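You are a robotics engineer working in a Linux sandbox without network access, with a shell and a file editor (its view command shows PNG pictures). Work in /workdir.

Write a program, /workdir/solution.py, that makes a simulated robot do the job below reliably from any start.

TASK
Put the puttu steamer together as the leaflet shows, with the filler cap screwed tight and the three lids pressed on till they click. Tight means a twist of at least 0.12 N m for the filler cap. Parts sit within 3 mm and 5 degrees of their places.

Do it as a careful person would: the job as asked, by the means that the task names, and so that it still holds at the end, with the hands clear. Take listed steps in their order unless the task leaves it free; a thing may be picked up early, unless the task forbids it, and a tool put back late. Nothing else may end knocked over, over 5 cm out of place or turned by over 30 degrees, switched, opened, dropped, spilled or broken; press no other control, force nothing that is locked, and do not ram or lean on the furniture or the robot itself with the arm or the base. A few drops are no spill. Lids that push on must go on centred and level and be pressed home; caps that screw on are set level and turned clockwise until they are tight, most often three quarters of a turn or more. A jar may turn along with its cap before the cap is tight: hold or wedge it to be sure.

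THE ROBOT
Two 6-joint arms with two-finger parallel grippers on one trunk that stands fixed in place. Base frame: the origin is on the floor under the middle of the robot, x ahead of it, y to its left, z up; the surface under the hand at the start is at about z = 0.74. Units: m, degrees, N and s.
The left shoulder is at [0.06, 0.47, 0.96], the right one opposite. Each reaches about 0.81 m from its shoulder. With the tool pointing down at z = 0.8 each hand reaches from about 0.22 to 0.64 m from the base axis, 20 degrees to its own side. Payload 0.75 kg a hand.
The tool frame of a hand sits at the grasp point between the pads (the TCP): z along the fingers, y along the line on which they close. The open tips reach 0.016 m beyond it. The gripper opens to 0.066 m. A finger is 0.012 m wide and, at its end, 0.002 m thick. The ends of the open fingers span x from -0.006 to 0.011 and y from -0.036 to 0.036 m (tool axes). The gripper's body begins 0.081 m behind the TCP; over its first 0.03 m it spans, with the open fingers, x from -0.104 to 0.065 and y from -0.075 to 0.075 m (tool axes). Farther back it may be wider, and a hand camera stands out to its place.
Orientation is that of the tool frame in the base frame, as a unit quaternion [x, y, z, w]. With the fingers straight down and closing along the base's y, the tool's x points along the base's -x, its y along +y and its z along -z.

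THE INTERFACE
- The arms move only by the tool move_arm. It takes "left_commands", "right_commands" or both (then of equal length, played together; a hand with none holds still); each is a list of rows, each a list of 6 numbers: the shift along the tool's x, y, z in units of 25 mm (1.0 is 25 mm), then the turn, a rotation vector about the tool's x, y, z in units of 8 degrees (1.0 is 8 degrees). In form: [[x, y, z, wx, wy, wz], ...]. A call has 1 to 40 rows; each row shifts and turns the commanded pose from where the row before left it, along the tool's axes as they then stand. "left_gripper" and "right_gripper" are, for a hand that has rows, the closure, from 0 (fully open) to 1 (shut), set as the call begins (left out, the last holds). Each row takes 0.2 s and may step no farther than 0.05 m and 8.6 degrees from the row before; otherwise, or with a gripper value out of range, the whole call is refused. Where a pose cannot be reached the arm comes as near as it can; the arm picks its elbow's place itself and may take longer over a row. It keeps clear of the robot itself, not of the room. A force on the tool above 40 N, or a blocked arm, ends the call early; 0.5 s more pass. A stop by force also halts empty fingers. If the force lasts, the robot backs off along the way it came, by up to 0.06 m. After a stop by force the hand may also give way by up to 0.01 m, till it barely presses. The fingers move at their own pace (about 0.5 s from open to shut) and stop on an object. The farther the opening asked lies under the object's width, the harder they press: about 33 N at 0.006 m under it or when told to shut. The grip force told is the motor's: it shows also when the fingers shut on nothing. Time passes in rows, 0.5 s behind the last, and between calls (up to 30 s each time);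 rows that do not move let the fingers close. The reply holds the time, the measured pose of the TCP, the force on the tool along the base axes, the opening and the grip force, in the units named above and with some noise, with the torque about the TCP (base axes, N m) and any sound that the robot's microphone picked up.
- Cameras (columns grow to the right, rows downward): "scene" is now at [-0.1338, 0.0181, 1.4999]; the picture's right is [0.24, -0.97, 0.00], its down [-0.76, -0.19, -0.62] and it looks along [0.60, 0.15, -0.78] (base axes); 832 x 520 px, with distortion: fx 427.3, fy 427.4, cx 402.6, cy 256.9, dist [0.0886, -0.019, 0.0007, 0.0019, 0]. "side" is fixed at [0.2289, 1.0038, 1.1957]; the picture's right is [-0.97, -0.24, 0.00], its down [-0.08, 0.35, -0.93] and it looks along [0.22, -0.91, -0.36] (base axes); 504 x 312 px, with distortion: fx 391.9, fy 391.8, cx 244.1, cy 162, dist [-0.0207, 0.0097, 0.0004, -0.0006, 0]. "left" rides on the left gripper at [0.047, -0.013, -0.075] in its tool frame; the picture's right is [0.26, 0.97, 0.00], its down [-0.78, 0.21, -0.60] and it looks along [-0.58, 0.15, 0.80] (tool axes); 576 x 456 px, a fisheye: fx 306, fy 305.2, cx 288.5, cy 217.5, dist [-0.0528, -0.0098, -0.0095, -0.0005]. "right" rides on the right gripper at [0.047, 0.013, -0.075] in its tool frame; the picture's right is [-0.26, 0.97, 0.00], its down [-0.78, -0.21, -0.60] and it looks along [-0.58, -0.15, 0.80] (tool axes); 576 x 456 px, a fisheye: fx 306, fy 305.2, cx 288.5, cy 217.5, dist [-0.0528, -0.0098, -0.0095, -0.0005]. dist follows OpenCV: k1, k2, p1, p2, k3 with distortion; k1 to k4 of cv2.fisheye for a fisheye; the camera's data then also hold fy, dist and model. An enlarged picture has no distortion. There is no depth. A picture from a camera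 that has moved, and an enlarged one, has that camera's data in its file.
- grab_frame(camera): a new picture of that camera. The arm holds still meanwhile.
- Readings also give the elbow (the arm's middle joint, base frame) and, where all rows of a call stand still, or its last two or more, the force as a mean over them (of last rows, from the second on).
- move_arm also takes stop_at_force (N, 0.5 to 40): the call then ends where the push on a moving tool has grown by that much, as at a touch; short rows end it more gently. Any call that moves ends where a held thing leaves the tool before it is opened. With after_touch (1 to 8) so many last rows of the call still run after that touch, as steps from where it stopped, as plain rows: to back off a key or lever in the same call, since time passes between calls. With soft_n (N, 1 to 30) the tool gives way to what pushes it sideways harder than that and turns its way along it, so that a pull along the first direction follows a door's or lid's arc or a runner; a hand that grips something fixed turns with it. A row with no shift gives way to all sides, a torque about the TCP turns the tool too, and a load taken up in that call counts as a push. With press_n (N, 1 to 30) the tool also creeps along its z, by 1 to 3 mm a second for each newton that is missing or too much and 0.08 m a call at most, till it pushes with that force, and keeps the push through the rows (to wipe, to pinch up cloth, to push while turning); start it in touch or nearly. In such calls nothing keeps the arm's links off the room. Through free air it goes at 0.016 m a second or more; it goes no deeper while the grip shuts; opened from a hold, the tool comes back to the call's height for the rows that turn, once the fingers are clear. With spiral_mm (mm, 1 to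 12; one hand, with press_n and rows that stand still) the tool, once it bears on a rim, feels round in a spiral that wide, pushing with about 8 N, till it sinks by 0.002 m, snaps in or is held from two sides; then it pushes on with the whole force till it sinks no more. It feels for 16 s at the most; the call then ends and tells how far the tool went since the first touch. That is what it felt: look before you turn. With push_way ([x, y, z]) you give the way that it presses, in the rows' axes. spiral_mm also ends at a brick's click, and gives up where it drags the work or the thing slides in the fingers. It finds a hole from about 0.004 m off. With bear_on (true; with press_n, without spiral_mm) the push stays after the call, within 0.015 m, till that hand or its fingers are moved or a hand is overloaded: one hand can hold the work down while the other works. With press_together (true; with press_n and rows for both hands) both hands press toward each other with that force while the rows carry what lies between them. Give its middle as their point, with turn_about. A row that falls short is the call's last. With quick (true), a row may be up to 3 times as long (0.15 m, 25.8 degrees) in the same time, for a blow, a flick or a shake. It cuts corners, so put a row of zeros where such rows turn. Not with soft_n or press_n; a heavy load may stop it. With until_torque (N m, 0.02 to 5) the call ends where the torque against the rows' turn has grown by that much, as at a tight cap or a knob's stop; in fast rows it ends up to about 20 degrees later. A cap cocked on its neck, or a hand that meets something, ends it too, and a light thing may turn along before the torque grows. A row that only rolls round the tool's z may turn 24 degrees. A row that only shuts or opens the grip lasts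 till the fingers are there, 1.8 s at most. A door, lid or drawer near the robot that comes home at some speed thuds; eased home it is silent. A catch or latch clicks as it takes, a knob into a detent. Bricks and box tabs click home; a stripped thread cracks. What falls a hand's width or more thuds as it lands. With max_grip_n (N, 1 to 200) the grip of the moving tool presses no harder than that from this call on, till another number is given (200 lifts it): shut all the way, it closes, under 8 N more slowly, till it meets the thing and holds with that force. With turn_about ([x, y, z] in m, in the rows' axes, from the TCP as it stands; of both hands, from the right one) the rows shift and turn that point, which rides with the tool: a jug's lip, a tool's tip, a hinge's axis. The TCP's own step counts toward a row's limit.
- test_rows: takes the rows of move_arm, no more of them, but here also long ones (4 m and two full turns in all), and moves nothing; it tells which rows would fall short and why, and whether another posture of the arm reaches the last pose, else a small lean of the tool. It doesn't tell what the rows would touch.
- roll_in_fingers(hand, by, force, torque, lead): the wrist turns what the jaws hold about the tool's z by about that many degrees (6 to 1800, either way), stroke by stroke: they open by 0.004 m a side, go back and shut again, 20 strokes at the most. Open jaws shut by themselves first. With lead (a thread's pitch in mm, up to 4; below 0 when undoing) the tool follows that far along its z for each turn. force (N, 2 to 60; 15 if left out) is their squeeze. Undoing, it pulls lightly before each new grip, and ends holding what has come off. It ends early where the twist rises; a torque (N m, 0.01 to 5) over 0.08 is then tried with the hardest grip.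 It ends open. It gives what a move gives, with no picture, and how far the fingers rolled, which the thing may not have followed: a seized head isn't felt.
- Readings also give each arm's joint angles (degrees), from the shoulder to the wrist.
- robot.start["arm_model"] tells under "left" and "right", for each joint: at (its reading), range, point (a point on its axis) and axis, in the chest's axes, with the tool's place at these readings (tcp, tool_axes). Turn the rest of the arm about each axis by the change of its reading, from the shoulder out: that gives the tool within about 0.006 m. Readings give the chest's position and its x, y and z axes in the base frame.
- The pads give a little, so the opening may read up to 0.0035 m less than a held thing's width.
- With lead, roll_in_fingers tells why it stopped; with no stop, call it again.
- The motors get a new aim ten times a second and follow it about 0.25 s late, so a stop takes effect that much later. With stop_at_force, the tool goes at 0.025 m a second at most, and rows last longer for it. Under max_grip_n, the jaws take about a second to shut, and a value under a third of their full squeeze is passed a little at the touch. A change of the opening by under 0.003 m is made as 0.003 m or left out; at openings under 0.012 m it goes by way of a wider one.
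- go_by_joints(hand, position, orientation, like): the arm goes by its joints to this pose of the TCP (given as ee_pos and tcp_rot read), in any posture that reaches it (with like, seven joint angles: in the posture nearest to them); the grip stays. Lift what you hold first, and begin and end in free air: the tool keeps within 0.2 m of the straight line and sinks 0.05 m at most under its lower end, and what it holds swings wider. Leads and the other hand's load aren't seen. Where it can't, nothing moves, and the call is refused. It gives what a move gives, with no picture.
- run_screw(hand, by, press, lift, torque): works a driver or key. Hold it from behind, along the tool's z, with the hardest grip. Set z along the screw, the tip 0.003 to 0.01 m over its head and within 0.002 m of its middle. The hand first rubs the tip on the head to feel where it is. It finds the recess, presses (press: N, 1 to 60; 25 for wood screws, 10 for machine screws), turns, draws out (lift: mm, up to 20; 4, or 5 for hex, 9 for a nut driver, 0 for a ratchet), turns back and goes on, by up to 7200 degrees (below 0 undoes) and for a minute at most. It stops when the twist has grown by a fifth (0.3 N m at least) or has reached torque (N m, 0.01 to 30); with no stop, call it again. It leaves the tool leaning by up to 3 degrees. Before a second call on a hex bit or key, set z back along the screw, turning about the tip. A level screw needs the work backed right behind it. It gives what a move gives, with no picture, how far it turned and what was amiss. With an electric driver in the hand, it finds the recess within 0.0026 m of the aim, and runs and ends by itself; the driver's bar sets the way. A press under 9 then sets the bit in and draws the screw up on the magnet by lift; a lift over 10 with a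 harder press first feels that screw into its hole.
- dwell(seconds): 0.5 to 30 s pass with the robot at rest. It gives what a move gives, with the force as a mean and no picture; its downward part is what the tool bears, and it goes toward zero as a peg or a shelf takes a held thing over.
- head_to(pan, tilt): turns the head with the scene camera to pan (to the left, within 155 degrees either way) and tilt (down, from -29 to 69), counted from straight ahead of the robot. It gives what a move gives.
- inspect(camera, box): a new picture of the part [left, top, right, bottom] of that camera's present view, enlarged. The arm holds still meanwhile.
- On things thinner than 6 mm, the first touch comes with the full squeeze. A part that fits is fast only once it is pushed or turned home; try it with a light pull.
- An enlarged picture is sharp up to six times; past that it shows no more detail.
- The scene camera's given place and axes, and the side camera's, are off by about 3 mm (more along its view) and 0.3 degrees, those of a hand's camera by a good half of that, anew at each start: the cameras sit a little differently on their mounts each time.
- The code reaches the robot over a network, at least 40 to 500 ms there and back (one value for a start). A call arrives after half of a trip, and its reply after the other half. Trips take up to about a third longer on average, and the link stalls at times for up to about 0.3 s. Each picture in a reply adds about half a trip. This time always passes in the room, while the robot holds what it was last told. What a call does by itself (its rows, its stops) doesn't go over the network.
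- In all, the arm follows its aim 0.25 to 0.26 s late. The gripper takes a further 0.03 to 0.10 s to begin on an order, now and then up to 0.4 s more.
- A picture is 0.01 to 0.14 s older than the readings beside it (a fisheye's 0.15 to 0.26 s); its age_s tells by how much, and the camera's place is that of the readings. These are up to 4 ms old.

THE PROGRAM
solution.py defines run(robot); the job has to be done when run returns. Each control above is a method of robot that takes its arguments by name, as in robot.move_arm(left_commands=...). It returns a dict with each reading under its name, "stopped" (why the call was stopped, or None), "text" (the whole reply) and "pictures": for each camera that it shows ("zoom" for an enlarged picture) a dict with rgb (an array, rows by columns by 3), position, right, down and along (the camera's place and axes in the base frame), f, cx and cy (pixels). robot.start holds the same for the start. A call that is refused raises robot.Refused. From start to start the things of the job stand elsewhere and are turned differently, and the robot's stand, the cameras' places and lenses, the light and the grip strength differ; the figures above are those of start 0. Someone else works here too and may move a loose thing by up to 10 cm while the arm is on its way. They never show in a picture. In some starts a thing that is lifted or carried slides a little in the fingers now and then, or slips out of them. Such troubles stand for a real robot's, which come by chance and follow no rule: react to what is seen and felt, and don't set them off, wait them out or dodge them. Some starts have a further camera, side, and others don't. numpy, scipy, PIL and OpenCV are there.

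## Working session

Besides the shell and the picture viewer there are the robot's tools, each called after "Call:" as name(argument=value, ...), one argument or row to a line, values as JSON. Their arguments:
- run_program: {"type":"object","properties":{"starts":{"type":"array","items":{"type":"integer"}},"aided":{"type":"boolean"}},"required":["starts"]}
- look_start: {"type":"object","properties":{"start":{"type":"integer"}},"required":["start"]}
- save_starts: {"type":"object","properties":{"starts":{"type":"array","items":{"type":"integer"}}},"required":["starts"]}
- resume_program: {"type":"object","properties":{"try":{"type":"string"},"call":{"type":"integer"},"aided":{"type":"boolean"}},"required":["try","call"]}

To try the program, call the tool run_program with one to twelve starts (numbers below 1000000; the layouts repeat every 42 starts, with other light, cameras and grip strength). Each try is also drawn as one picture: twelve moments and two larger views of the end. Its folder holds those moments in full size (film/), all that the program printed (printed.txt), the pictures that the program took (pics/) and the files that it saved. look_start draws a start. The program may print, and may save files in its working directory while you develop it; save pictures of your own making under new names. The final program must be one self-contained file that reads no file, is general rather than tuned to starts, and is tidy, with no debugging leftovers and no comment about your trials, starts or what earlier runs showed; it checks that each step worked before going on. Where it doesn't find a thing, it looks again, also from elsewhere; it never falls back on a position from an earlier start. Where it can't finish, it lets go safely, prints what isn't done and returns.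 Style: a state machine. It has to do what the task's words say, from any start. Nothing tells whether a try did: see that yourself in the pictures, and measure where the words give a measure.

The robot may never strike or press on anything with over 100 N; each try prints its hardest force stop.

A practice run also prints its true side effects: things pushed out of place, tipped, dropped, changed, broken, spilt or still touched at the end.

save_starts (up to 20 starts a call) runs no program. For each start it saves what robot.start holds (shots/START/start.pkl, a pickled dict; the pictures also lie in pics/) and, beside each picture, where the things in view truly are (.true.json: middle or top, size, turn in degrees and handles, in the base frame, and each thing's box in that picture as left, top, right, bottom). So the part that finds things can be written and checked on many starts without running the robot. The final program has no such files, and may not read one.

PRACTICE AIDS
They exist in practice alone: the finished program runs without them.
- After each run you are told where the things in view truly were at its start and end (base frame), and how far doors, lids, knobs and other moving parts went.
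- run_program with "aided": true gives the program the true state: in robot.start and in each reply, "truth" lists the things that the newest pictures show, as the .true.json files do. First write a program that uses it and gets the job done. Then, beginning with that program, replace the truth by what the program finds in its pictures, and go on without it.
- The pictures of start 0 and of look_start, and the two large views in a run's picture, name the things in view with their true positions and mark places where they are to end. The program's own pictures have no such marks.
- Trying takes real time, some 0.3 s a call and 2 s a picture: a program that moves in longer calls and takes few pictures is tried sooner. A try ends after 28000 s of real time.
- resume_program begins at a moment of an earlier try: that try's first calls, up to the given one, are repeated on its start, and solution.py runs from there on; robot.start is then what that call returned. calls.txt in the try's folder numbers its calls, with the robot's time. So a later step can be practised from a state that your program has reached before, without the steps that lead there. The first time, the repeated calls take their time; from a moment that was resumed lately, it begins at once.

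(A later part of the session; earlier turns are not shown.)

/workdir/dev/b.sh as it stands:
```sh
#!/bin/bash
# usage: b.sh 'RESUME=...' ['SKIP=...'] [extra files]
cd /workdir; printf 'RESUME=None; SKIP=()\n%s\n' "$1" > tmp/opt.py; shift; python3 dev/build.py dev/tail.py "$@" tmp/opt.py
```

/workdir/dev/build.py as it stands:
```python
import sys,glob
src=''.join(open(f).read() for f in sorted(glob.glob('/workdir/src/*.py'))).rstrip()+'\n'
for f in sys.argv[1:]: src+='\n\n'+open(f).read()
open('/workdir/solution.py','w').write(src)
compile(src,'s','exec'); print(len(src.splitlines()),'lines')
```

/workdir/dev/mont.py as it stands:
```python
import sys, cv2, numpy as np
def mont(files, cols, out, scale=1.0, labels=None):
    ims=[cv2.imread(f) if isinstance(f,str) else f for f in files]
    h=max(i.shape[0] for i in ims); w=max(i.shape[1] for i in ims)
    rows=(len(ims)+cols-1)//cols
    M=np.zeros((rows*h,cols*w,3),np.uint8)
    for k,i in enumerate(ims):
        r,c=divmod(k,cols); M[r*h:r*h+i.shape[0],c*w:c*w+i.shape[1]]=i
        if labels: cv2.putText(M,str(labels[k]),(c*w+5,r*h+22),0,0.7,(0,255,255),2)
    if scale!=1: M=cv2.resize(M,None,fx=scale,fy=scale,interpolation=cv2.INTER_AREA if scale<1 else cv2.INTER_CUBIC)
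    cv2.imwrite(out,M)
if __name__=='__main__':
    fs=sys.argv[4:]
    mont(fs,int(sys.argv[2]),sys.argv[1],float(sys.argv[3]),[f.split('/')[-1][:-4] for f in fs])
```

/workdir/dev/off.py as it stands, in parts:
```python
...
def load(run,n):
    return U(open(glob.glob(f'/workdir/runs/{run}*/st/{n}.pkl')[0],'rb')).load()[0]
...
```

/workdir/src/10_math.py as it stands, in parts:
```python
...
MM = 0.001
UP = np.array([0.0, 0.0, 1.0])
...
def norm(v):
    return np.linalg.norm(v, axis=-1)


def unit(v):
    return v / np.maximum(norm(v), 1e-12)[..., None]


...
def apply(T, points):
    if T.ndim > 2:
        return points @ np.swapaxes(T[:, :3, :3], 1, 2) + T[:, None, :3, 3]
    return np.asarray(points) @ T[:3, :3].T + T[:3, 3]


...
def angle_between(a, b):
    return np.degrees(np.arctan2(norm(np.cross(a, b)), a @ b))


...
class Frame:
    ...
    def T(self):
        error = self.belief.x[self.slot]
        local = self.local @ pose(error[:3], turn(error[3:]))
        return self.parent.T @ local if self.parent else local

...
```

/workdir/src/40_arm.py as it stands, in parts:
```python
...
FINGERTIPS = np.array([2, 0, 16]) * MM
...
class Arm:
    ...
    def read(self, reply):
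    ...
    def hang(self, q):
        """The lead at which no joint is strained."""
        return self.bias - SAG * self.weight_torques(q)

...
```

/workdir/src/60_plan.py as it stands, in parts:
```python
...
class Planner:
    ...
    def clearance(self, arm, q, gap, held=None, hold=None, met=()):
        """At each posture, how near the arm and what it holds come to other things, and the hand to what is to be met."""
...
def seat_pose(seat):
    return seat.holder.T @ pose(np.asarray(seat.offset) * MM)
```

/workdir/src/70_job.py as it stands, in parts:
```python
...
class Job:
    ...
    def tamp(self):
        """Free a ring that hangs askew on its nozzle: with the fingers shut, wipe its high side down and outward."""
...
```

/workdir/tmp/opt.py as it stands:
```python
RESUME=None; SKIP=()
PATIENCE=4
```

```bash
cd /workdir && cat dev/off.py | head -40; cat > tmp/t1.py <<'E'
exec(open('/workdir/dev/off.py').read())
for run,n in (('025_start43',159),('025_start43',187),('025_start50',157),('024_start47',152),('024_start47',169)):
    job=load(run,n); sc=job.scene; arm=sc.left
    def send(aims,**o):
        arm.aim=np.array(aims[-1]); arm.q=arm.aim-arm.hang(arm.aim)
        seat=seat_pose(job.seat)[:3,3]; tip=apply(arm.T,FINGERTIPS)-seat
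        print('   tip r %.1f z %.1f'%(norm(tip[:2])/MM,tip[2]/MM-20.4),'y.high %.2f'%(arm.T[:3,1]@high),'lean %.0f'%angle_between(arm.T[:3,2],-UP), 'room', np.round(job.planner.clearance(arm,arm.q[None],0,met=[job.part])[0]/MM,1))
        return {'stopped':None}
    arm.send=send; arm.sure=True; sc.look=lambda *a,**k:True
    high=unit(-job.part.axis*(1,1,0))
    print(run,n,angle_between(job.part.axis,UP),high@unit(job.part.parent.pos-job.part.pos)); print(job.tamp().__name__)
E
python3 tmp/t1.py
```

```text
import sys,pickle,glob,os,time
sys.path.insert(0,'/workdir/dev')
from mont import mont
for f in sorted(glob.glob('/workdir/src/*.py')): exec(compile(open(f).read(),f,'exec'))
exec(open('/workdir/dev/tail.py').read())
class Dummy:
    n=0;t=0;Refused=RuntimeError
ROBOT=Dummy(); T0=time.time()
def note(tag,*a):
    if tag not in('state',): print(tag,*a)
def load(run,n):
    return U(open(glob.glob(f'/workdir/runs/{run}*/st/{n}.pkl')[0],'rb')).load()[0]
import json
def pics_of(run):
    d=glob.glob(f'/workdir/runs/{run}*')[0]
    calls=[int(l.split()[0]) for l in open(d+'/calls.txt') if l.split() and l.split()[0].isdigit() and l.split()[-1] in ('grab_frame','inspect')]
    files=sorted((f for f in glob.glob(d+'/pics/*.png') if not os.path.basename(f).startswith('000')),key=lambda f:int(os.path.basename(f).split('_')[0]))
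    return dict(zip(calls[-len(files):],files))
def pic(f):
    d=json.load(open(f[:-4]+'.json')); d['rgb']=cv2.imread(f)[...,::-1].copy(); return d
def replay(run,n):
    """job at state n; pictures are served from the run, in order"""
    job=load(run,n); files=[f for k,f in sorted(pics_of(run).items()) if k>n]
    def serve(**k):
        f=files.pop(0); return {'pictures':{f[:-4].split('_')[-1]:pic(f)}}
    ROBOT.grab_frame=ROBOT.inspect=serve
    return job
_note=note
def note(tag,*a):
    if tag=='look':
        fit,focus,good,lvl=a
        mont([overlay(v,fit) for v in fit.views],2,'/workdir/tmp/m.png')
        print('look',good,lvl,' | '.join('%.2f/%d'%fit.match(None,v)+''.join(' %s %.2f/%d'%((p.kind,)+fit.match(p,v)) for p in focus) for v in fit.views))
    else: _note(tag,*a)
025_start43 159 22.158012912539508 -0.09462621423953702
   tip r 23.3 z 41.1 y.high 1.00 lean 0 room [30.]
followed 0.28 True [-38.89  55.89  36.76  -0.39  86.91  74.49] [ 0.    0.01 -0.    0.   -0.01  0.  ] [-0.02  4.23 -7.54 -2.15  5.98 26.41] [-0.    1.05 -1.88 -0.54  1.49  6.57] [-0.03 -0.39 -0.88 -0.12  0.43 -0.07] [-0.03  0.03 -0.39  0.03  0.2  -0.21]
   tip r 23.3 z 16.1 y.high 1.00 lean 0 room [16.2]
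followed 0.03 True [-38.89  56.58  40.27  -0.39  82.7   74.49] [ 0.    0.01 -0.    0.   -0.01  0.  ] [ 0.    0.71  3.51  0.   -4.21  0.  ] [-0.    0.08  0.31  0.   -0.39 -0.  ] [-0.03 -0.39 -0.12  0.03 -0.06 -0.21] [-0.03  0.03 -0.39  0.03  0.2  -0.21]
   tip r 26.2 z -6.9 y.high 1.00 lean 0 room [0.8]
followed 0.02 False [-38.8   58.37  41.37  -0.39  79.81  74.57] [ 0.    0.01 -0.    0.   -0.01  0.  ] [ 0.09  1.8   1.1   0.   -2.9   0.09] [ 0.    0.05  0.1   0.   -0.15 -0.  ] [-0.03 -0.39 -0.12  0.03 -0.06 -0.35] [-0.03  0.03 -0.39  0.03  0.19 -0.21]
tamp 23.3 [-0.02  0.01  0.06] [ 0.9 -1.3 -0.1]
   tip r 30.2 z 38.2 y.high 1.00 lean 0 room [30.]
followed 0.05 True [-38.68  58.05  33.31  -0.39  88.2   74.69] [ 0.    0.01 -0.    0.   -0.01  0.  ] [ 0.12 -0.32 -8.06  0.    8.38  0.12] [ 0.   -0.07 -0.69 -0.    0.76 -0.  ] [-0.03 -2.38 -0.88  0.03  0.42 -0.35] [-0.03  0.03 -0.39  0.03  0.19 -0.21]
   tip r 30.1 z 38.2 y.high 1.00 lean 0 room [30.]
check
025_start43 187 14.57189247922062 0.8767886704058936
   tip r 25.9 z 41.1 y.high 1.00 lean 0 room [23.7]
followed 0.28 True [-36.6   49.96  47.54  -0.42  82.05   2.33] [ 0.    0.01 -0.    0.   -0.01  0.  ] [  2.68  -7.42  13.82  -0.    -7.39 -76.73] [ 0.13 -0.36  0.67 -0.   -0.36 -3.7 ] [ 0.07 -2.22 -0.35  0.03 -0.01 -0.21] [-0.07  0.06 -0.62  0.03  0.25 -0.07]
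   tip r 25.9 z 16.1 y.high 1.00 lean 0 room [8.9]
followed 0.03 True [-36.6   51.04  50.44  -0.42  78.06   2.33] [ 0.    0.01 -0.    0.   -0.01  0.  ] [ 0.    1.09  2.9   0.   -4.    0.  ] [ 0.    0.12  0.26  0.   -0.37 -0.  ] [-0.07 -0.33 -0.35  0.03 -0.01 -0.07] [-0.07  0.06 -0.62  0.03  0.24 -0.07]
   tip r 26.2 z -7.0 y.high 1.00 lean 0 room [-0.8]
followed 0.02 False [-36.56  52.35  52.58  -0.42  74.61   2.37] [ 0.    0.01 -0.    0.   -0.01  0.  ] [ 0.04  1.31  2.14  0.   -3.46  0.04] [ 0.    0.06  0.08  0.   -0.15 -0.  ] [-0.07 -0.34 -0.35  0.03 -0.01 -0.07] [-0.07  0.06 -0.62  0.03  0.24 -0.07]
tamp 25.863686568492387 [-0.02  0.02  0.04] [-3.9  4.2 -2.2]
   tip r 30.2 z 38.1 y.high 1.00 lean 0 room [19.4]
followed 0.05 True [-36.13  50.09  47.88  -0.42  81.58   2.8 ] [ 0.    0.01 -0.    0.   -0.01  0.  ] [ 0.43 -2.25 -4.7   0.    6.96  0.43] [ 0.   -0.17 -0.52 -0.    0.69 -0.  ] [-0.07 -2.22 -1.11  0.03  0.47 -0.21] [-0.07  0.06 -0.62  0.03  0.24 -0.07]
   tip r 30.2 z 38.1 y.high 1.00 lean 0 room [19.4]
check
025_start50 157 18.812431085159243 0.1322465399413452
   tip r 24.7 z 41.1 y.high -1.00 lean 0 room [30.]
followed 0.28 True [ -29.82   61.69   25.73   -3.     91.33 -121.  ] [ 0.    0.01 -0.   -0.   -0.01  0.  ] [  2.54   8.26 -15.99   3.85   5.96  43.17] [ 0.43  1.39 -2.69  0.65  1.    7.26] [ 0.01 -0.44 -0.81  0.14  0.37 -0.03] [-0.13 -0.01 -0.32  0.02  0.14 -0.17]
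   tip r 24.7 z 16.1 y.high -1.00 lean 0 room [16.5]
followed 0.03 True [ -29.82   61.74   30.41   -3.     86.6  -121.  ] [ 0.    0.01 -0.   -0.   -0.01  0.  ] [-0.    0.06  4.68 -0.   -4.74 -0.  ] [-0.    0.03  0.4  -0.   -0.43  0.  ] [-0.13 -0.44 -0.05 -0.01 -0.12 -0.17] [-0.13 -0.   -0.32  0.02  0.14 -0.17]
   tip r 26.2 z -6.9 y.high -1.00 lean 0 room [0.8]
followed 0.02 False [ -29.75   62.81   32.77   -3.     83.17 -120.92] [ 0.    0.01 -0.   -0.   -0.01  0.  ] [ 0.08  1.08  2.36 -0.   -3.44  0.08] [ 0.    0.04  0.12  0.   -0.16 -0.  ] [-0.13 -0.44 -0.05 -0.01 -0.12 -0.31] [-0.13 -0.   -0.32  0.02  0.14 -0.17]
tamp 24.740439236926424 [-0.02  0.01  0.07] [-1.7  1.1 -1.7]
   tip r 30.2 z 38.2 y.high -1.00 lean 0 room [30.]
followed 0.05 True [ -29.54   63.76   22.33   -3.     92.66 -120.71] [ 0.    0.01 -0.   -0.   -0.01  0.  ] [  0.21   0.95 -10.43  -0.     9.48   0.21] [ 0.    0.09 -0.98  0.    0.89  0.  ] [-0.13 -0.44 -0.81 -0.01  0.36 -0.03] [-0.13 -0.   -0.32  0.02  0.14 -0.17]
   tip r 30.2 z 38.2 y.high -1.00 lean 0 room [30.]
check
024_start47 152 20.754577280695546 -0.5533070006147804
   tip r 23.9 z 41.1 y.high -1.00 lean 0 room [30.]
followed 0.28 True [-45.61  61.24  26.87  -2.81  92.2   22.31] [ 0.    0.01 -0.   -0.   -0.01  0.  ] [ -5.29   3.23  -8.09   3.59  15.01 -22.21] [-1.3   0.79 -1.99  0.88  3.68 -5.45] [-0.12 -0.26 -0.38  0.07  0.06 -0.28] [ 0.02  0.18  0.11 -0.05 -0.18 -0.14]
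   tip r 23.9 z 16.1 y.high -1.00 lean 0 room [16.2]
followed 0.03 True [-45.61  61.39  31.36  -2.81  87.56  22.31] [ 0.    0.01 -0.   -0.   -0.01  0.  ] [ 0.    0.16  4.49 -0.   -4.65  0.  ] [-0.    0.04  0.39 -0.   -0.42  0.  ] [ 0.02 -0.26  0.38 -0.08 -0.42 -0.14] [ 0.02  0.18  0.11 -0.05 -0.18 -0.14]
   tip r 26.2 z -6.9 y.high -1.00 lean 0 room [0.9]
followed 0.02 False [-45.83  61.8   34.99  -2.81  83.52  22.09] [ 0.    0.01 -0.   -0.   -0.01  0.  ] [-0.22  0.42  3.63 -0.   -4.05 -0.22] [ 0.    0.04  0.12  0.   -0.16 -0.  ] [ 0.02 -0.26  0.38 -0.08 -0.43 -0.28] [ 0.02  0.18  0.11 -0.05 -0.18 -0.14]
tamp 23.858675422841156 [-0.01  0.01  0.06] [ 4.  -4.2  0.5]
   tip r 30.2 z 38.1 y.high -1.00 lean 0 room [30.]
followed 0.05 True [-46.2   60.28  29.25  -2.81  90.78  21.71] [ 0.    0.01 -0.   -0.   -0.01  0.  ] [-0.37 -1.51 -5.74 -0.    7.26 -0.37] [ 0.   -0.02 -0.77 -0.    0.79  0.  ] [ 0.02 -2.26 -0.38 -0.08  0.05  0.  ] [ 0.02  0.18  0.11 -0.05 -0.18 -0.14]
   tip r 30.2 z 38.1 y.high -1.00 lean 0 room [30.]
check
024_start47 169 22.20662803008875 -0.1366123170571957
   tip r 23.3 z 41.1 y.high 1.00 lean 0 room [30.]
followed 0.28 True [ -44.66   57.1    34.56   -2.79   88.72 -131.06] [ 0.    0.01 -0.   -0.   -0.01  0.  ] [ -1.6    4.36 -10.75   7.29  11.61  16.97] [-0.52  1.42 -3.49  2.37  3.77  5.51] [-0.12 -0.33 -0.41  0.03  0.2   0.12] [ 0.02  0.09  0.08 -0.1  -0.04 -0.02]
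   tip r 23.3 z 16.1 y.high 1.00 lean 0 room [16.1]
followed 0.03 True [ -44.66   57.68   38.27   -2.79   84.43 -131.06] [ 0.    0.01 -0.   -0.   -0.01  0.  ] [ 0.    0.59  3.71 -0.   -4.3   0.  ] [ 0.    0.07  0.32 -0.   -0.4   0.  ] [ 0.02 -0.33  0.35 -0.12 -0.28 -0.02] [ 0.02  0.09  0.08 -0.1  -0.04 -0.02]
   tip r 26.2 z -6.9 y.high 1.00 lean 0 room [0.9]
followed 0.02 False [ -44.86   58.03   42.06   -2.79   80.3  -131.25] [ 0.    0.01 -0.   -0.   -0.01  0.  ] [-0.2   0.36  3.79 -0.   -4.14 -0.2 ] [ 0.    0.05  0.1   0.   -0.15 -0.  ] [ 0.02 -0.33  0.35 -0.12 -0.29 -0.16] [ 0.02  0.09  0.08 -0.1  -0.04 -0.02]
tamp 23.3 [-0.01  0.01  0.07] [ 7.  -6.8  1.1]
   tip r 30.2 z 38.2 y.high 1.00 lean 0 room [30.]
followed 0.05 True [ -45.13   55.51   38.06   -2.79   86.81 -131.53] [ 0.    0.01 -0.   -0.   -0.01  0.  ] [-0.27 -2.51 -3.99 -0.    6.5  -0.27] [ 0.   -0.1  -0.62 -0.    0.73  0.  ] [ 0.02 -2.28 -0.41 -0.13  0.19  0.12] [ 0.02  0.09  0.08 -0.1  -0.04 -0.02]
   tip r 30.2 z 38.2 y.high 1.00 lean 0 room [30.]
check
```

```bash
cd /workdir && timeout 500 python3 dev/mock.py 0.06 9 && dev/b.sh "PATIENCE=4"
```

```text
9 218 states {'recover': 6, 'review': 6} 6 troubles: The steamer is put together. cpu 42s sim 786s 
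1920 lines
```

Call:
run_program(
  starts=[51,52,53,54,55,56,57,58,59,61],
)

```text
start 51: the program ran to its end; ended at 429 s after 232 calls; force stops 0; side effects: none; picture: runs/026_start51/film.png
truly, at the start (base frame, m): puttu pot middle [0.493, 0.181, 0.794], turned 90.0 degrees; nozzle plate middle [0.518, 0.399, 0.774], turned -75.0 degrees; sealing ring middle [0.327, 0.502, 0.755], turned 130.0 degrees; puttu tube middle [0.568, 0.021, 0.827], turned 90.0 degrees; coir sleeve middle [0.458, 0.021, 0.777], turned 90.0 degrees; stemmed sieve middle [0.588, 0.577, 0.814], turned -142.0 degrees; sealing ring middle [0.345, 0.381, 0.755], turned 90.0 degrees; puttu tube middle [0.59, -0.073, 0.827], turned -77.0 degrees; coir sleeve middle [0.348, 0.157, 0.777], turned -175.0 degrees; stemmed sieve middle [0.489, 0.556, 0.814], turned 90.0 degrees; sealing ring middle [0.345, 0.291, 0.755], turned 90.0 degrees; puttu tube middle [0.589, -0.194, 0.827], turned 179.0 degrees; coir sleeve middle [0.433, -0.214, 0.777], turned -83.0 degrees; stemmed sieve middle [0.314, 0.587, 0.814], turned -122.0 degrees; filler cap middle [0.296, 0.093, 0.759], turned -36.0 degrees; tube lid middle [0.473, -0.091, 0.765], turned -126.0 degrees
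truly, at the end (base frame, m): puttu pot middle [0.475, 0.18, 0.794], turned 76.0 degrees; nozzle plate middle [0.473, 0.18, 0.852], turned -87.0 degrees; sealing ring middle [0.526, 0.183, 0.843], turned 83.0 degrees; puttu tube middle [0.568, 0.021, 0.827], turned 90.0 degrees; coir sleeve middle [0.458, 0.021, 0.777], turned 90.0 degrees; stemmed sieve middle [0.588, 0.577, 0.814], turned -142.0 degrees; sealing ring middle [0.45, 0.133, 0.843], turned 44.0 degrees; puttu tube middle [0.589, -0.073, 0.827], turned -77.0 degrees; coir sleeve middle [0.348, 0.157, 0.777], turned -175.0 degrees; stemmed sieve middle [0.489, 0.556, 0.814], turned 90.0 degrees; sealing ring middle [0.449, 0.134, 0.85], turned 59.0 degrees; puttu tube middle [0.589, -0.194, 0.827], turned 179.0 degrees; coir sleeve middle [0.433, -0.214, 0.777], turned -83.0 degrees; stemmed sieve middle [0.314, 0.587, 0.814], turned -122.0 degrees; filler cap middle [0.473, 0.18, 0.873], turned 125.0 degrees; tube lid middle [0.473, -0.091, 0.765], turned -126.0 degrees
check: the ring is not seen in its place
approach: the ring is not where it was
check: the ring doesn't sit in its place
check: the ring is not seen in its place
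check: the ring doesn't sit in its place
check: the ring doesn't sit in its place
check: the ring doesn't sit in its place
check: the ring doesn't sit in its place
Not done: ring 2, ring 3, tube 1, tube 2, tube 3, sleeve 1, sleeve 2, sleeve 3, sieve 1, sieve 2, sieve 3, lid 1, lid 2, lid 3
todo [('ring', 1)] 14 wall 1797

start 52: the program ran to its end; ended at 1237 s after 560 calls; force stops 0; side effects: none; picture: runs/026_start52/film.png
truly, at the start (base frame, m): puttu pot middle [0.493, 0.067, 0.794], turned 91.0 degrees; nozzle plate middle [0.515, 0.285, 0.774], turned -74.0 degrees; sealing ring middle [0.341, 0.355, 0.755], turned 91.0 degrees; puttu tube middle [0.548, -0.095, 0.827], turned 16.0 degrees; coir sleeve middle [0.46, -0.093, 0.777], turned 91.0 degrees; stemmed sieve middle [0.587, 0.439, 0.814], turned 99.0 degrees; sealing ring middle [0.342, 0.265, 0.755], turned 91.0 degrees; puttu tube middle [0.607, -0.174, 0.827], turned -176.0 degrees; coir sleeve middle [0.519, -0.197, 0.777], turned -4.0 degrees; stemmed sieve middle [0.482, 0.442, 0.814], turned 91.0 degrees; sealing ring middle [0.343, 0.175, 0.755], turned 91.0 degrees; puttu tube middle [0.552, -0.283, 0.827], turned -98.0 degrees; coir sleeve middle [0.456, -0.32, 0.777], turned 10.0 degrees; stemmed sieve middle [0.32, 0.427, 0.814], turned -130.0 degrees; filler cap middle [0.339, 0.02, 0.759], turned -56.0 degrees; tube lid middle [0.347, -0.105, 0.765], turned 148.0 degrees
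truly, at the end (base frame, m): puttu pot middle [0.465, 0.089, 0.794], turned 86.0 degrees; nozzle plate middle [0.466, 0.089, 0.852], turned -86.0 degrees; sealing ring middle [0.518, 0.094, 0.843], turned 5.0 degrees; puttu tube middle [0.517, 0.093, 0.922], turned 33.0 degrees; coir sleeve middle [0.518, 0.094, 0.917], turned 84.0 degrees; stemmed sieve middle [0.436, 0.131, 0.922], turned 63.0 degrees; sealing ring middle [0.445, 0.042, 0.843], turned 164.0 degrees; puttu tube middle [0.444, 0.043, 0.922], turned -155.0 degrees; coir sleeve middle [0.444, 0.042, 0.917], turned 11.0 degrees; stemmed sieve middle [0.444, 0.042, 0.922], turned 166.0 degrees; sealing ring middle [0.438, 0.132, 0.843], turned 82.0 degrees; puttu tube middle [0.436, 0.131, 0.922], turned -85.0 degrees; coir sleeve middle [0.437, 0.131, 0.917], turned -115.0 degrees; stemmed sieve middle [0.517, 0.094, 0.922], turned 65.0 degrees; filler cap middle [0.466, 0.089, 0.873], turned -126.0 degrees; tube lid middle [0.517, 0.093, 1.003], turned 172.0 degrees
approach: the plate is not where it was
check: the ring doesn't sit in its place
The steamer is put together.
todo [] 0 wall 4050

start 53: the program ran to its end; ended at 976 s after 451 calls; force stops 0; side effects: none; picture: runs/026_start53/film.png
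truly, at the start (base frame, m): puttu pot middle [0.492, 0.178, 0.794], turned 90.0 degrees; nozzle plate middle [0.514, 0.412, 0.774], turned 171.0 degrees; sealing ring middle [0.327, 0.429, 0.755], turned 59.0 degrees; puttu tube middle [0.567, 0.018, 0.827], turned 90.0 degrees; coir sleeve middle [0.457, 0.018, 0.777], turned 90.0 degrees; stemmed sieve middle [0.59, 0.573, 0.814], turned -58.0 degrees; sealing ring middle [0.322, 0.291, 0.755], turned -14.0 degrees; puttu tube middle [0.608, -0.064, 0.827], turned 23.0 degrees; coir sleeve middle [0.479, -0.082, 0.777], turned 86.0 degrees; stemmed sieve middle [0.472, 0.573, 0.814], turned -31.0 degrees; sealing ring middle [0.339, 0.106, 0.755], turned -91.0 degrees; puttu tube middle [0.602, -0.16, 0.827], turned -51.0 degrees; coir sleeve middle [0.436, -0.186, 0.777], turned -11.0 degrees; stemmed sieve middle [0.376, 0.587, 0.814], turned 74.0 degrees; filler cap middle [0.321, 0.208, 0.759], turned -159.0 degrees; tube lid middle [0.352, 0.018, 0.765], turned 90.0 degrees
truly, at the end (base frame, m): puttu pot middle [0.488, 0.179, 0.794], turned 87.0 degrees; nozzle plate middle [0.489, 0.177, 0.852], turned 164.0 degrees; sealing ring middle [0.539, 0.189, 0.843], turned 4.0 degrees; puttu tube middle [0.54, 0.189, 0.922], turned 104.0 degrees; coir sleeve middle [0.54, 0.189, 0.917], turned 94.0 degrees; stemmed sieve middle [0.59, 0.573, 0.814], turned -58.0 degrees; sealing ring middle [0.475, 0.127, 0.843], turned -71.0 degrees; puttu tube middle [0.474, 0.128, 0.922], turned 76.0 degrees; coir sleeve middle [0.474, 0.128, 0.917], turned 160.0 degrees; stemmed sieve middle [0.577, 0.448, 0.814], turned -142.0 degrees; sealing ring middle [0.452, 0.215, 0.843], turned -53.0 degrees; puttu tube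 middle [0.454, 0.215, 0.922], turned -29.0 degrees; coir sleeve middle [0.455, 0.214, 0.917], turned 61.0 degrees; stemmed sieve middle [0.541, 0.187, 0.922], turned 137.0 degrees; filler cap middle [0.489, 0.177, 0.873], turned -39.0 degrees; tube lid middle [0.352, 0.018, 0.765], turned 90.0 degrees
check: the ring doesn't sit in its place
check: the ring doesn't sit in its place
check: the ring doesn't sit in its place
check: the sieve is not seen in its place
lower: the sieve sticks
lower: the sieve sticks
lower: the sieve sticks
lower: the sieve sticks
Not done: sieve 1, sieve 2, sieve 3, lid 1, lid 2, lid 3
todo [('sieve', 0)] 6 wall 3472

start 54: the program ran to its end; ended at 1074 s after 453 calls; force stops 0; side effects: none; picture: runs/026_start54/film.png
truly, at the start (base frame, m): puttu pot middle [0.492, 0.178, 0.794], turned 90.0 degrees; nozzle plate middle [0.517, 0.396, 0.774], turned -75.0 degrees; sealing ring middle [0.344, 0.468, 0.755], turned 90.0 degrees; puttu tube middle [0.543, 0.017, 0.827], turned 93.0 degrees; coir sleeve middle [0.457, 0.018, 0.777], turned 90.0 degrees; stemmed sieve middle [0.543, 0.568, 0.814], turned -156.0 degrees; sealing ring middle [0.344, 0.378, 0.755], turned 90.0 degrees; puttu tube middle [0.559, -0.085, 0.827], turned 149.0 degrees; coir sleeve middle [0.438, -0.066, 0.777], turned -79.0 degrees; stemmed sieve middle [0.46, 0.569, 0.814], turned -49.0 degrees; sealing ring middle [0.33, 0.216, 0.755], turned -116.0 degrees; puttu tube middle [0.569, -0.189, 0.827], turned -171.0 degrees; coir sleeve middle [0.474, -0.18, 0.777], turned -148.0 degrees; stemmed sieve middle [0.387, 0.579, 0.814], turned 170.0 degrees; filler cap middle [0.317, 0.116, 0.759], turned 20.0 degrees; tube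 lid middle [0.337, 0.027, 0.765], turned -180.0 degrees
truly, at the end (base frame, m): puttu pot middle [0.489, 0.175, 0.794], turned 86.0 degrees; nozzle plate middle [0.49, 0.174, 0.852], turned -77.0 degrees; sealing ring middle [0.54, 0.186, 0.843], turned 29.0 degrees; puttu tube middle [0.541, 0.186, 0.922], turned 105.0 degrees; coir sleeve middle [0.475, 0.125, 0.917], turned 92.0 degrees; stemmed sieve middle [0.455, 0.212, 0.922], turned 147.0 degrees; sealing ring middle [0.474, 0.124, 0.843], turned 69.0 degrees; puttu tube middle [0.475, 0.125, 0.922], turned -178.0 degrees; coir sleeve middle [0.541, 0.186, 0.917], turned -57.0 degrees; stemmed sieve middle [0.474, 0.124, 0.922], turned 14.0 degrees; sealing ring middle [0.455, 0.213, 0.843], turned -94.0 degrees; puttu tube middle [0.455, 0.213, 0.922], turned -129.0 degrees; coir sleeve middle [0.456, 0.214, 0.917], turned -154.0 degrees; stemmed sieve middle [0.54, 0.185, 0.922], turned -118.0 degrees; filler cap middle [0.49, 0.174, 0.873], turned 118.0 degrees; tube lid middle [0.541, 0.186, 1.003], turned 171.0 degrees
hook: the lid doesn't go on
The steamer is put together.
todo [] 0 wall 3603

start 55: the program ran to its end; ended at 579 s after 296 calls; force stops 0; side effects: none; picture: runs/026_start55/film.png
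truly, at the start (base frame, m): puttu pot middle [0.492, 0.176, 0.794], turned 89.0 degrees; nozzle plate middle [0.52, 0.394, 0.774], turned -76.0 degrees; sealing ring middle [0.325, 0.513, 0.755], turned 46.0 degrees; puttu tube middle [0.526, 0.012, 0.827], turned -24.0 degrees; coir sleeve middle [0.309, -0.096, 0.777], turned -95.0 degrees; stemmed sieve middle [0.572, 0.55, 0.814], turned 89.0 degrees; sealing ring middle [0.346, 0.378, 0.755], turned 89.0 degrees; puttu tube middle [0.652, -0.093, 0.815], turned -139.0 degrees; coir sleeve middle [0.454, -0.078, 0.777], turned 89.0 degrees; stemmed sieve middle [0.492, 0.551, 0.814], turned 89.0 degrees; sealing ring middle [0.327, 0.296, 0.755], turned -51.0 degrees; puttu tube middle [0.597, -0.18, 0.827], turned 0.0 degrees; coir sleeve middle [0.461, -0.196, 0.777], turned 46.0 degrees; stemmed sieve middle [0.412, 0.552, 0.814], turned 89.0 degrees; filler cap middle [0.296, 0.104, 0.759], turned -104.0 degrees; tube lid middle [0.356, -0.004, 0.765], turned -135.0 degrees
truly, at the end (base frame, m): puttu pot middle [0.481, 0.178, 0.794], turned 95.0 degrees; nozzle plate middle [0.479, 0.177, 0.852], turned -72.0 degrees; sealing ring middle [0.529, 0.192, 0.843], turned -28.0 degrees; puttu tube middle [0.529, 0.192, 0.922], turned -18.0 degrees; coir sleeve middle [0.53, 0.191, 0.917], turned -107.0 degrees; stemmed sieve middle [0.572, 0.55, 0.814], turned 89.0 degrees; sealing ring middle [0.467, 0.126, 0.843], turned 69.0 degrees; puttu tube middle [0.468, 0.126, 0.922], turned -132.0 degrees; coir sleeve middle [0.454, -0.078, 0.777], turned 89.0 degrees; stemmed sieve middle [0.492, 0.551, 0.814], turned 89.0 degrees; sealing ring middle [0.441, 0.213, 0.843], turned -57.0 degrees; puttu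 tube middle [0.441, 0.212, 0.922], turned 37.0 degrees; coir sleeve middle [0.461, -0.196, 0.777], turned 46.0 degrees; stemmed sieve middle [0.412, 0.552, 0.814], turned 89.0 degrees; filler cap middle [0.479, 0.177, 0.873], turned 9.0 degrees; tube lid middle [0.356, -0.004, 0.765], turned -135.0 degrees
grasp: the fingers don't get round the tube
check: the sleeve doesn't sit in its place
approach: the sleeve is not where it was
check: the sleeve doesn't sit in its place
approach: the sleeve is not where it was
recover: the left arm doesn't reach there
recover: the left arm doesn't reach there
recover: the left arm doesn't reach there
recover: the left arm doesn't reach there
Not done: sleeve 1, sleeve 2, sleeve 3, sieve 1, sieve 2, sieve 3, lid 1, lid 2, lid 3
todo [('sleeve', 0)] 9 wall 2366

start 56: the program ran to its end; ended at 430 s after 214 calls; force stops 0; side effects: none; picture: runs/026_start56/film.png
truly, at the start (base frame, m): puttu pot middle [0.488, 0.184, 0.794], turned 90.0 degrees; nozzle plate middle [0.512, 0.402, 0.774], turned -75.0 degrees; sealing ring middle [0.338, 0.472, 0.755], turned 90.0 degrees; puttu tube middle [0.652, -0.089, 0.815], turned 48.0 degrees; coir sleeve middle [0.498, 0.026, 0.777], turned 12.0 degrees; stemmed sieve middle [0.598, 0.546, 0.814], turned -177.0 degrees; sealing ring middle [0.308, 0.368, 0.755], turned -163.0 degrees; puttu tube middle [0.614, 0.025, 0.827], turned -37.0 degrees; coir sleeve middle [0.455, -0.072, 0.777], turned 90.0 degrees; stemmed sieve middle [0.528, 0.547, 0.814], turned 166.0 degrees; sealing ring middle [0.335, 0.251, 0.755], turned -72.0 degrees; puttu tube middle [0.559, -0.215, 0.827], turned 82.0 degrees; coir sleeve middle [0.443, -0.217, 0.777], turned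 75.0 degrees; stemmed sieve middle [0.333, 0.56, 0.814], turned 115.0 degrees; filler cap middle [0.301, 0.144, 0.759], turned 30.0 degrees; tube lid middle [0.345, 0.003, 0.765], turned -88.0 degrees
truly, at the end (base frame, m): puttu pot middle [0.482, 0.188, 0.794], turned 83.0 degrees; nozzle plate middle [0.483, 0.189, 0.852], turned -96.0 degrees; sealing ring middle [0.452, 0.147, 0.843], turned 75.0 degrees; puttu tube middle [0.652, -0.089, 0.815], turned 48.0 degrees; coir sleeve middle [0.498, 0.026, 0.777], turned 12.0 degrees; stemmed sieve middle [0.598, 0.546, 0.814], turned -177.0 degrees; sealing ring middle [0.535, 0.184, 0.843], turned 174.0 degrees; puttu tube middle [0.614, 0.026, 0.827], turned -37.0 degrees; coir sleeve middle [0.455, -0.072, 0.777], turned 90.0 degrees; stemmed sieve middle [0.528, 0.547, 0.814], turned 166.0 degrees; sealing ring middle [0.462, 0.236, 0.851], turned -31.0 degrees; puttu tube middle [0.559, -0.215, 0.827], turned 82.0 degrees; coir sleeve middle [0.443, -0.217, 0.777], turned 75.0 degrees; stemmed sieve middle [0.333, 0.56, 0.814], turned 115.0 degrees; filler cap middle [0.483, 0.189, 0.873], turned 104.0 degrees; tube lid middle [0.345, 0.003, 0.765], turned -88.0 degrees
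check: the ring doesn't sit in its place
check: the ring doesn't sit in its place
check: the ring is not seen in its place
choose: no ring is to be seen
choose: no ring is to be seen
choose: no ring is to be seen
choose: no ring is to be seen
Not done: ring 3, tube 1, tube 2, tube 3, sleeve 1, sleeve 2, sleeve 3, sieve 1, sieve 2, sieve 3, lid 1, lid 2, lid 3
todo [('ring', 2)] 13 wall 1808

start 57: the program ran to its end; ended at 444 s after 245 calls; force stops 0; side effects: none; picture: runs/026_start57/film.png
truly, at the start (base frame, m): puttu pot middle [0.494, 0.183, 0.794], turned 90.0 degrees; nozzle plate middle [0.493, 0.392, 0.774], turned -10.0 degrees; sealing ring middle [0.33, 0.553, 0.755], turned -78.0 degrees; puttu tube middle [0.583, 0.01, 0.827], turned -96.0 degrees; coir sleeve middle [0.458, -0.003, 0.777], turned 11.0 degrees; stemmed sieve middle [0.594, 0.583, 0.814], turned 152.0 degrees; sealing ring middle [0.328, 0.37, 0.755], turned 54.0 degrees; puttu tube middle [0.569, -0.072, 0.827], turned 90.0 degrees; coir sleeve middle [0.485, -0.103, 0.777], turned -144.0 degrees; stemmed sieve middle [0.522, 0.567, 0.814], turned -174.0 degrees; sealing ring middle [0.324, 0.28, 0.755], turned -68.0 degrees; puttu tube middle [0.582, -0.197, 0.827], turned 151.0 degrees; coir sleeve middle [0.472, -0.221, 0.777], turned -47.0 degrees; stemmed sieve middle [0.31, 0.463, 0.814], turned 97.0 degrees; filler cap middle [0.334, 0.213, 0.759], turned -140.0 degrees; tube lid middle [0.332, 0.065, 0.765], turned 18.0 degrees
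truly, at the end (base frame, m): puttu pot middle [0.487, 0.181, 0.794], turned 87.0 degrees; nozzle plate middle [0.486, 0.181, 0.852], turned -59.0 degrees; sealing ring middle [0.486, 0.129, 0.843], turned -119.0 degrees; puttu tube middle [0.583, 0.01, 0.827], turned -96.0 degrees; coir sleeve middle [0.458, -0.003, 0.777], turned 11.0 degrees; stemmed sieve middle [0.594, 0.583, 0.814], turned 152.0 degrees; sealing ring middle [0.531, 0.206, 0.855], turned -12.0 degrees; puttu tube middle [0.569, -0.072, 0.827], turned 90.0 degrees; coir sleeve middle [0.485, -0.103, 0.777], turned -144.0 degrees; stemmed sieve middle [0.522, 0.567, 0.814], turned -174.0 degrees; sealing ring middle [0.324, 0.28, 0.755], turned -68.0 degrees; puttu tube middle [0.582, -0.197, 0.827], turned 151.0 degrees; coir sleeve middle [0.472, -0.221, 0.777], turned -47.0 degrees; stemmed sieve middle [0.31, 0.463, 0.814], turned 97.0 degrees; filler cap middle [0.486, 0.181, 0.873], turned -70.0 degrees; tube lid middle [0.332, 0.065, 0.765], turned 18.0 degrees
start_thread: the cap doesn't take the thread
check: the ring doesn't sit in its place
check: the ring is not seen in its place
check: the ring doesn't sit in its place
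check: the ring doesn't sit in its place
check: the ring doesn't sit in its place
check: the ring doesn't sit in its place
check: the ring doesn't sit in its place
check: the ring doesn't sit in its place
Not done: ring 2, ring 3, tube 1, tube 2, tube 3, sleeve 1, sleeve 2, sleeve 3, sieve 1, sieve 2, sieve 3, lid 1, lid 2, lid 3
todo [('ring', 1)] 14 wall 1888

start 58: the program ran to its end; ended at 889 s after 436 calls; force stops 0; side effects: none; picture: runs/026_start58/film.png
truly, at the start (base frame, m): puttu pot middle [0.492, 0.178, 0.794], turned 90.0 degrees; nozzle plate middle [0.475, 0.389, 0.774], turned 3.0 degrees; sealing ring middle [0.344, 0.468, 0.755], turned 90.0 degrees; puttu tube middle [0.567, 0.018, 0.827], turned 90.0 degrees; coir sleeve middle [0.44, 0.017, 0.777], turned 58.0 degrees; stemmed sieve middle [0.603, 0.571, 0.814], turned -16.0 degrees; sealing ring middle [0.326, 0.383, 0.755], turned -147.0 degrees; puttu tube middle [0.567, -0.077, 0.827], turned 90.0 degrees; coir sleeve middle [0.431, -0.07, 0.777], turned -2.0 degrees; stemmed sieve middle [0.487, 0.553, 0.814], turned 90.0 degrees; sealing ring middle [0.312, 0.298, 0.755], turned -2.0 degrees; puttu tube middle [0.552, -0.223, 0.827], turned -89.0 degrees; coir sleeve middle [0.468, -0.192, 0.777], turned 21.0 degrees; stemmed sieve middle [0.422, 0.552, 0.814], turned -55.0 degrees; filler cap middle [0.298, 0.133, 0.759], turned -103.0 degrees; tube lid middle [0.319, 0.037, 0.765], turned -137.0 degrees
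truly, at the end (base frame, m): puttu pot middle [0.486, 0.177, 0.794], turned 92.0 degrees; nozzle plate middle [0.485, 0.175, 0.852], turned -56.0 degrees; sealing ring middle [0.529, 0.205, 0.843], turned 88.0 degrees; puttu tube middle [0.49, 0.123, 0.922], turned 94.0 degrees; coir sleeve middle [0.489, 0.123, 0.917], turned 102.0 degrees; stemmed sieve middle [0.603, 0.571, 0.814], turned -16.0 degrees; sealing ring middle [0.489, 0.123, 0.843], turned -170.0 degrees; puttu tube middle [0.529, 0.205, 0.922], turned -96.0 degrees; coir sleeve middle [0.529, 0.204, 0.917], turned -28.0 degrees; stemmed sieve middle [0.529, 0.205, 0.922], turned -46.0 degrees; sealing ring middle [0.437, 0.198, 0.843], turned -53.0 degrees; puttu tube middle [0.439, 0.199, 0.922], turned 36.0 degrees; coir sleeve middle [0.44, 0.198, 0.917], turned 25.0 degrees; stemmed sieve middle [0.491, 0.124, 0.922], turned 129.0 degrees; filler cap middle [0.485, 0.175, 0.873], turned 15.0 degrees; tube lid middle [0.319, 0.037, 0.765], turned -137.0 degrees
check: the ring doesn't sit in its place
check: the ring doesn't sit in its place
check: the ring doesn't sit in its place
approach: the ring is not where it was
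check: the ring doesn't sit in its place
check: the sieve is not seen in its place
check: the sieve is not seen in its place
recover: the left arm doesn't reach there
recover: the left arm doesn't reach there
recover: the left arm doesn't reach there
recover: the left arm doesn't reach there
recover: the left arm doesn't reach there
recover: the left arm doesn't reach there
recover: the left arm doesn't reach there
Not done: sieve 2, sieve 3, lid 1, lid 2, lid 3
todo [('sieve', 1)] 5 wall 3166

start 59: the program ran to its end; ended at 979 s after 431 calls; force stops 0; side effects: none; picture: runs/026_start59/film.png
truly, at the start (base frame, m): puttu pot middle [0.484, 0.116, 0.794], turned 91.0 degrees; nozzle plate middle [0.504, 0.335, 0.774], turned -74.0 degrees; sealing ring middle [0.316, 0.518, 0.755], turned 147.0 degrees; puttu tube middle [0.562, -0.042, 0.827], turned 91.0 degrees; coir sleeve middle [0.478, -0.05, 0.777], turned -101.0 degrees; stemmed sieve middle [0.565, 0.517, 0.814], turned -153.0 degrees; sealing ring middle [0.343, 0.41, 0.755], turned -69.0 degrees; puttu tube middle [0.616, -0.119, 0.827], turned 179.0 degrees; coir sleeve middle [0.454, -0.14, 0.777], turned 91.0 degrees; stemmed sieve middle [0.488, 0.483, 0.814], turned 16.0 degrees; sealing ring middle [0.333, 0.223, 0.755], turned 91.0 degrees; puttu tube middle [0.59, -0.282, 0.827], turned 101.0 degrees; coir sleeve middle [0.478, -0.238, 0.777], turned -33.0 degrees; stemmed sieve middle [0.407, 0.497, 0.814], turned -2.0 degrees; filler cap middle [0.358, -0.145, 0.759], turned 93.0 degrees; tube lid middle [0.322, 0.031, 0.765], turned 166.0 degrees
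truly, at the end (base frame, m): puttu pot middle [0.484, 0.122, 0.794], turned 91.0 degrees; nozzle plate middle [0.485, 0.123, 0.852], turned -78.0 degrees; sealing ring middle [0.536, 0.134, 0.843], turned -58.0 degrees; puttu tube middle [0.537, 0.134, 0.922], turned 124.0 degrees; coir sleeve middle [0.538, 0.133, 0.917], turned -149.0 degrees; stemmed sieve middle [0.565, 0.517, 0.814], turned -153.0 degrees; sealing ring middle [0.468, 0.073, 0.843], turned -152.0 degrees; puttu tube middle [0.47, 0.073, 0.922], turned -148.0 degrees; coir sleeve middle [0.47, 0.073, 0.917], turned 163.0 degrees; stemmed sieve middle [0.338, 0.493, 0.814], turned 6.0 degrees; sealing ring middle [0.451, 0.162, 0.843], turned 109.0 degrees; puttu tube middle [0.452, 0.162, 0.922], turned 102.0 degrees; coir sleeve middle [0.453, 0.162, 0.917], turned -11.0 degrees; stemmed sieve middle [0.537, 0.133, 0.922], turned 80.0 degrees; filler cap middle [0.485, 0.123, 0.873], turned -148.0 degrees; tube lid middle [0.322, 0.031, 0.765], turned 166.0 degrees
check: the sieve is not seen in its place
check: the sieve is not seen in its place
check: the sieve is not seen in its place
check: the sieve is not seen in its place
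lower: the sieve sticks
Not done: sieve 1, sieve 2, sieve 3, lid 1, lid 2, lid 3
todo [('sieve', 0)] 6 wall 3173

start 61: the program ran to its end; ended at 1126 s after 468 calls; force stops 0; side effects: none; picture: runs/026_start61/film.png
truly, at the start (base frame, m): puttu pot middle [0.477, 0.165, 0.794], turned 90.0 degrees; nozzle plate middle [0.504, 0.383, 0.774], turned -75.0 degrees; sealing ring middle [0.298, 0.509, 0.755], turned 172.0 degrees; puttu tube middle [0.551, 0.005, 0.827], turned 90.0 degrees; coir sleeve middle [0.441, 0.006, 0.777], turned 90.0 degrees; stemmed sieve middle [0.579, 0.557, 0.814], turned -128.0 degrees; sealing ring middle [0.306, 0.373, 0.755], turned -49.0 degrees; puttu tube middle [0.536, -0.07, 0.827], turned -92.0 degrees; coir sleeve middle [0.44, -0.089, 0.777], turned 90.0 degrees; stemmed sieve middle [0.476, 0.567, 0.814], turned -5.0 degrees; sealing ring middle [0.312, 0.241, 0.755], turned 40.0 degrees; puttu tube middle [0.534, -0.22, 0.827], turned -20.0 degrees; coir sleeve middle [0.425, -0.174, 0.777], turned 157.0 degrees; stemmed sieve middle [0.391, 0.557, 0.814], turned -109.0 degrees; filler cap middle [0.307, 0.078, 0.759], turned -120.0 degrees; tube lid middle [0.336, 0.006, 0.765], turned 90.0 degrees
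truly, at the end (base frame, m): puttu pot middle [0.477, 0.165, 0.794], turned 89.0 degrees; nozzle plate middle [0.478, 0.166, 0.852], turned -77.0 degrees; sealing ring middle [0.528, 0.178, 0.843], turned 131.0 degrees; puttu tube middle [0.528, 0.179, 0.922], turned 103.0 degrees; coir sleeve middle [0.527, 0.179, 0.917], turned 97.0 degrees; stemmed sieve middle [0.443, 0.204, 0.922], turned -175.0 degrees; sealing ring middle [0.463, 0.117, 0.843], turned -66.0 degrees; puttu tube middle [0.463, 0.117, 0.922], turned -88.0 degrees; coir sleeve middle [0.463, 0.116, 0.917], turned 162.0 degrees; stemmed sieve middle [0.463, 0.117, 0.922], turned 58.0 degrees; sealing ring middle [0.441, 0.205, 0.843], turned 58.0 degrees; puttu tube middle [0.443, 0.204, 0.922], turned -8.0 degrees; coir sleeve middle [0.444, 0.203, 0.917], turned 139.0 degrees; stemmed sieve middle [0.528, 0.18, 0.922], turned 80.0 degrees; filler cap middle [0.478, 0.166, 0.873], turned -7.0 degrees; tube lid middle [0.528, 0.179, 1.003], turned 109.0 degrees
check: the ring doesn't sit in its place
check: the ring doesn't sit in its place
check: the sleeve doesn't sit in its place
carry: no free way for the left arm
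The steamer is put together.
todo [] 0 wall 3870
```

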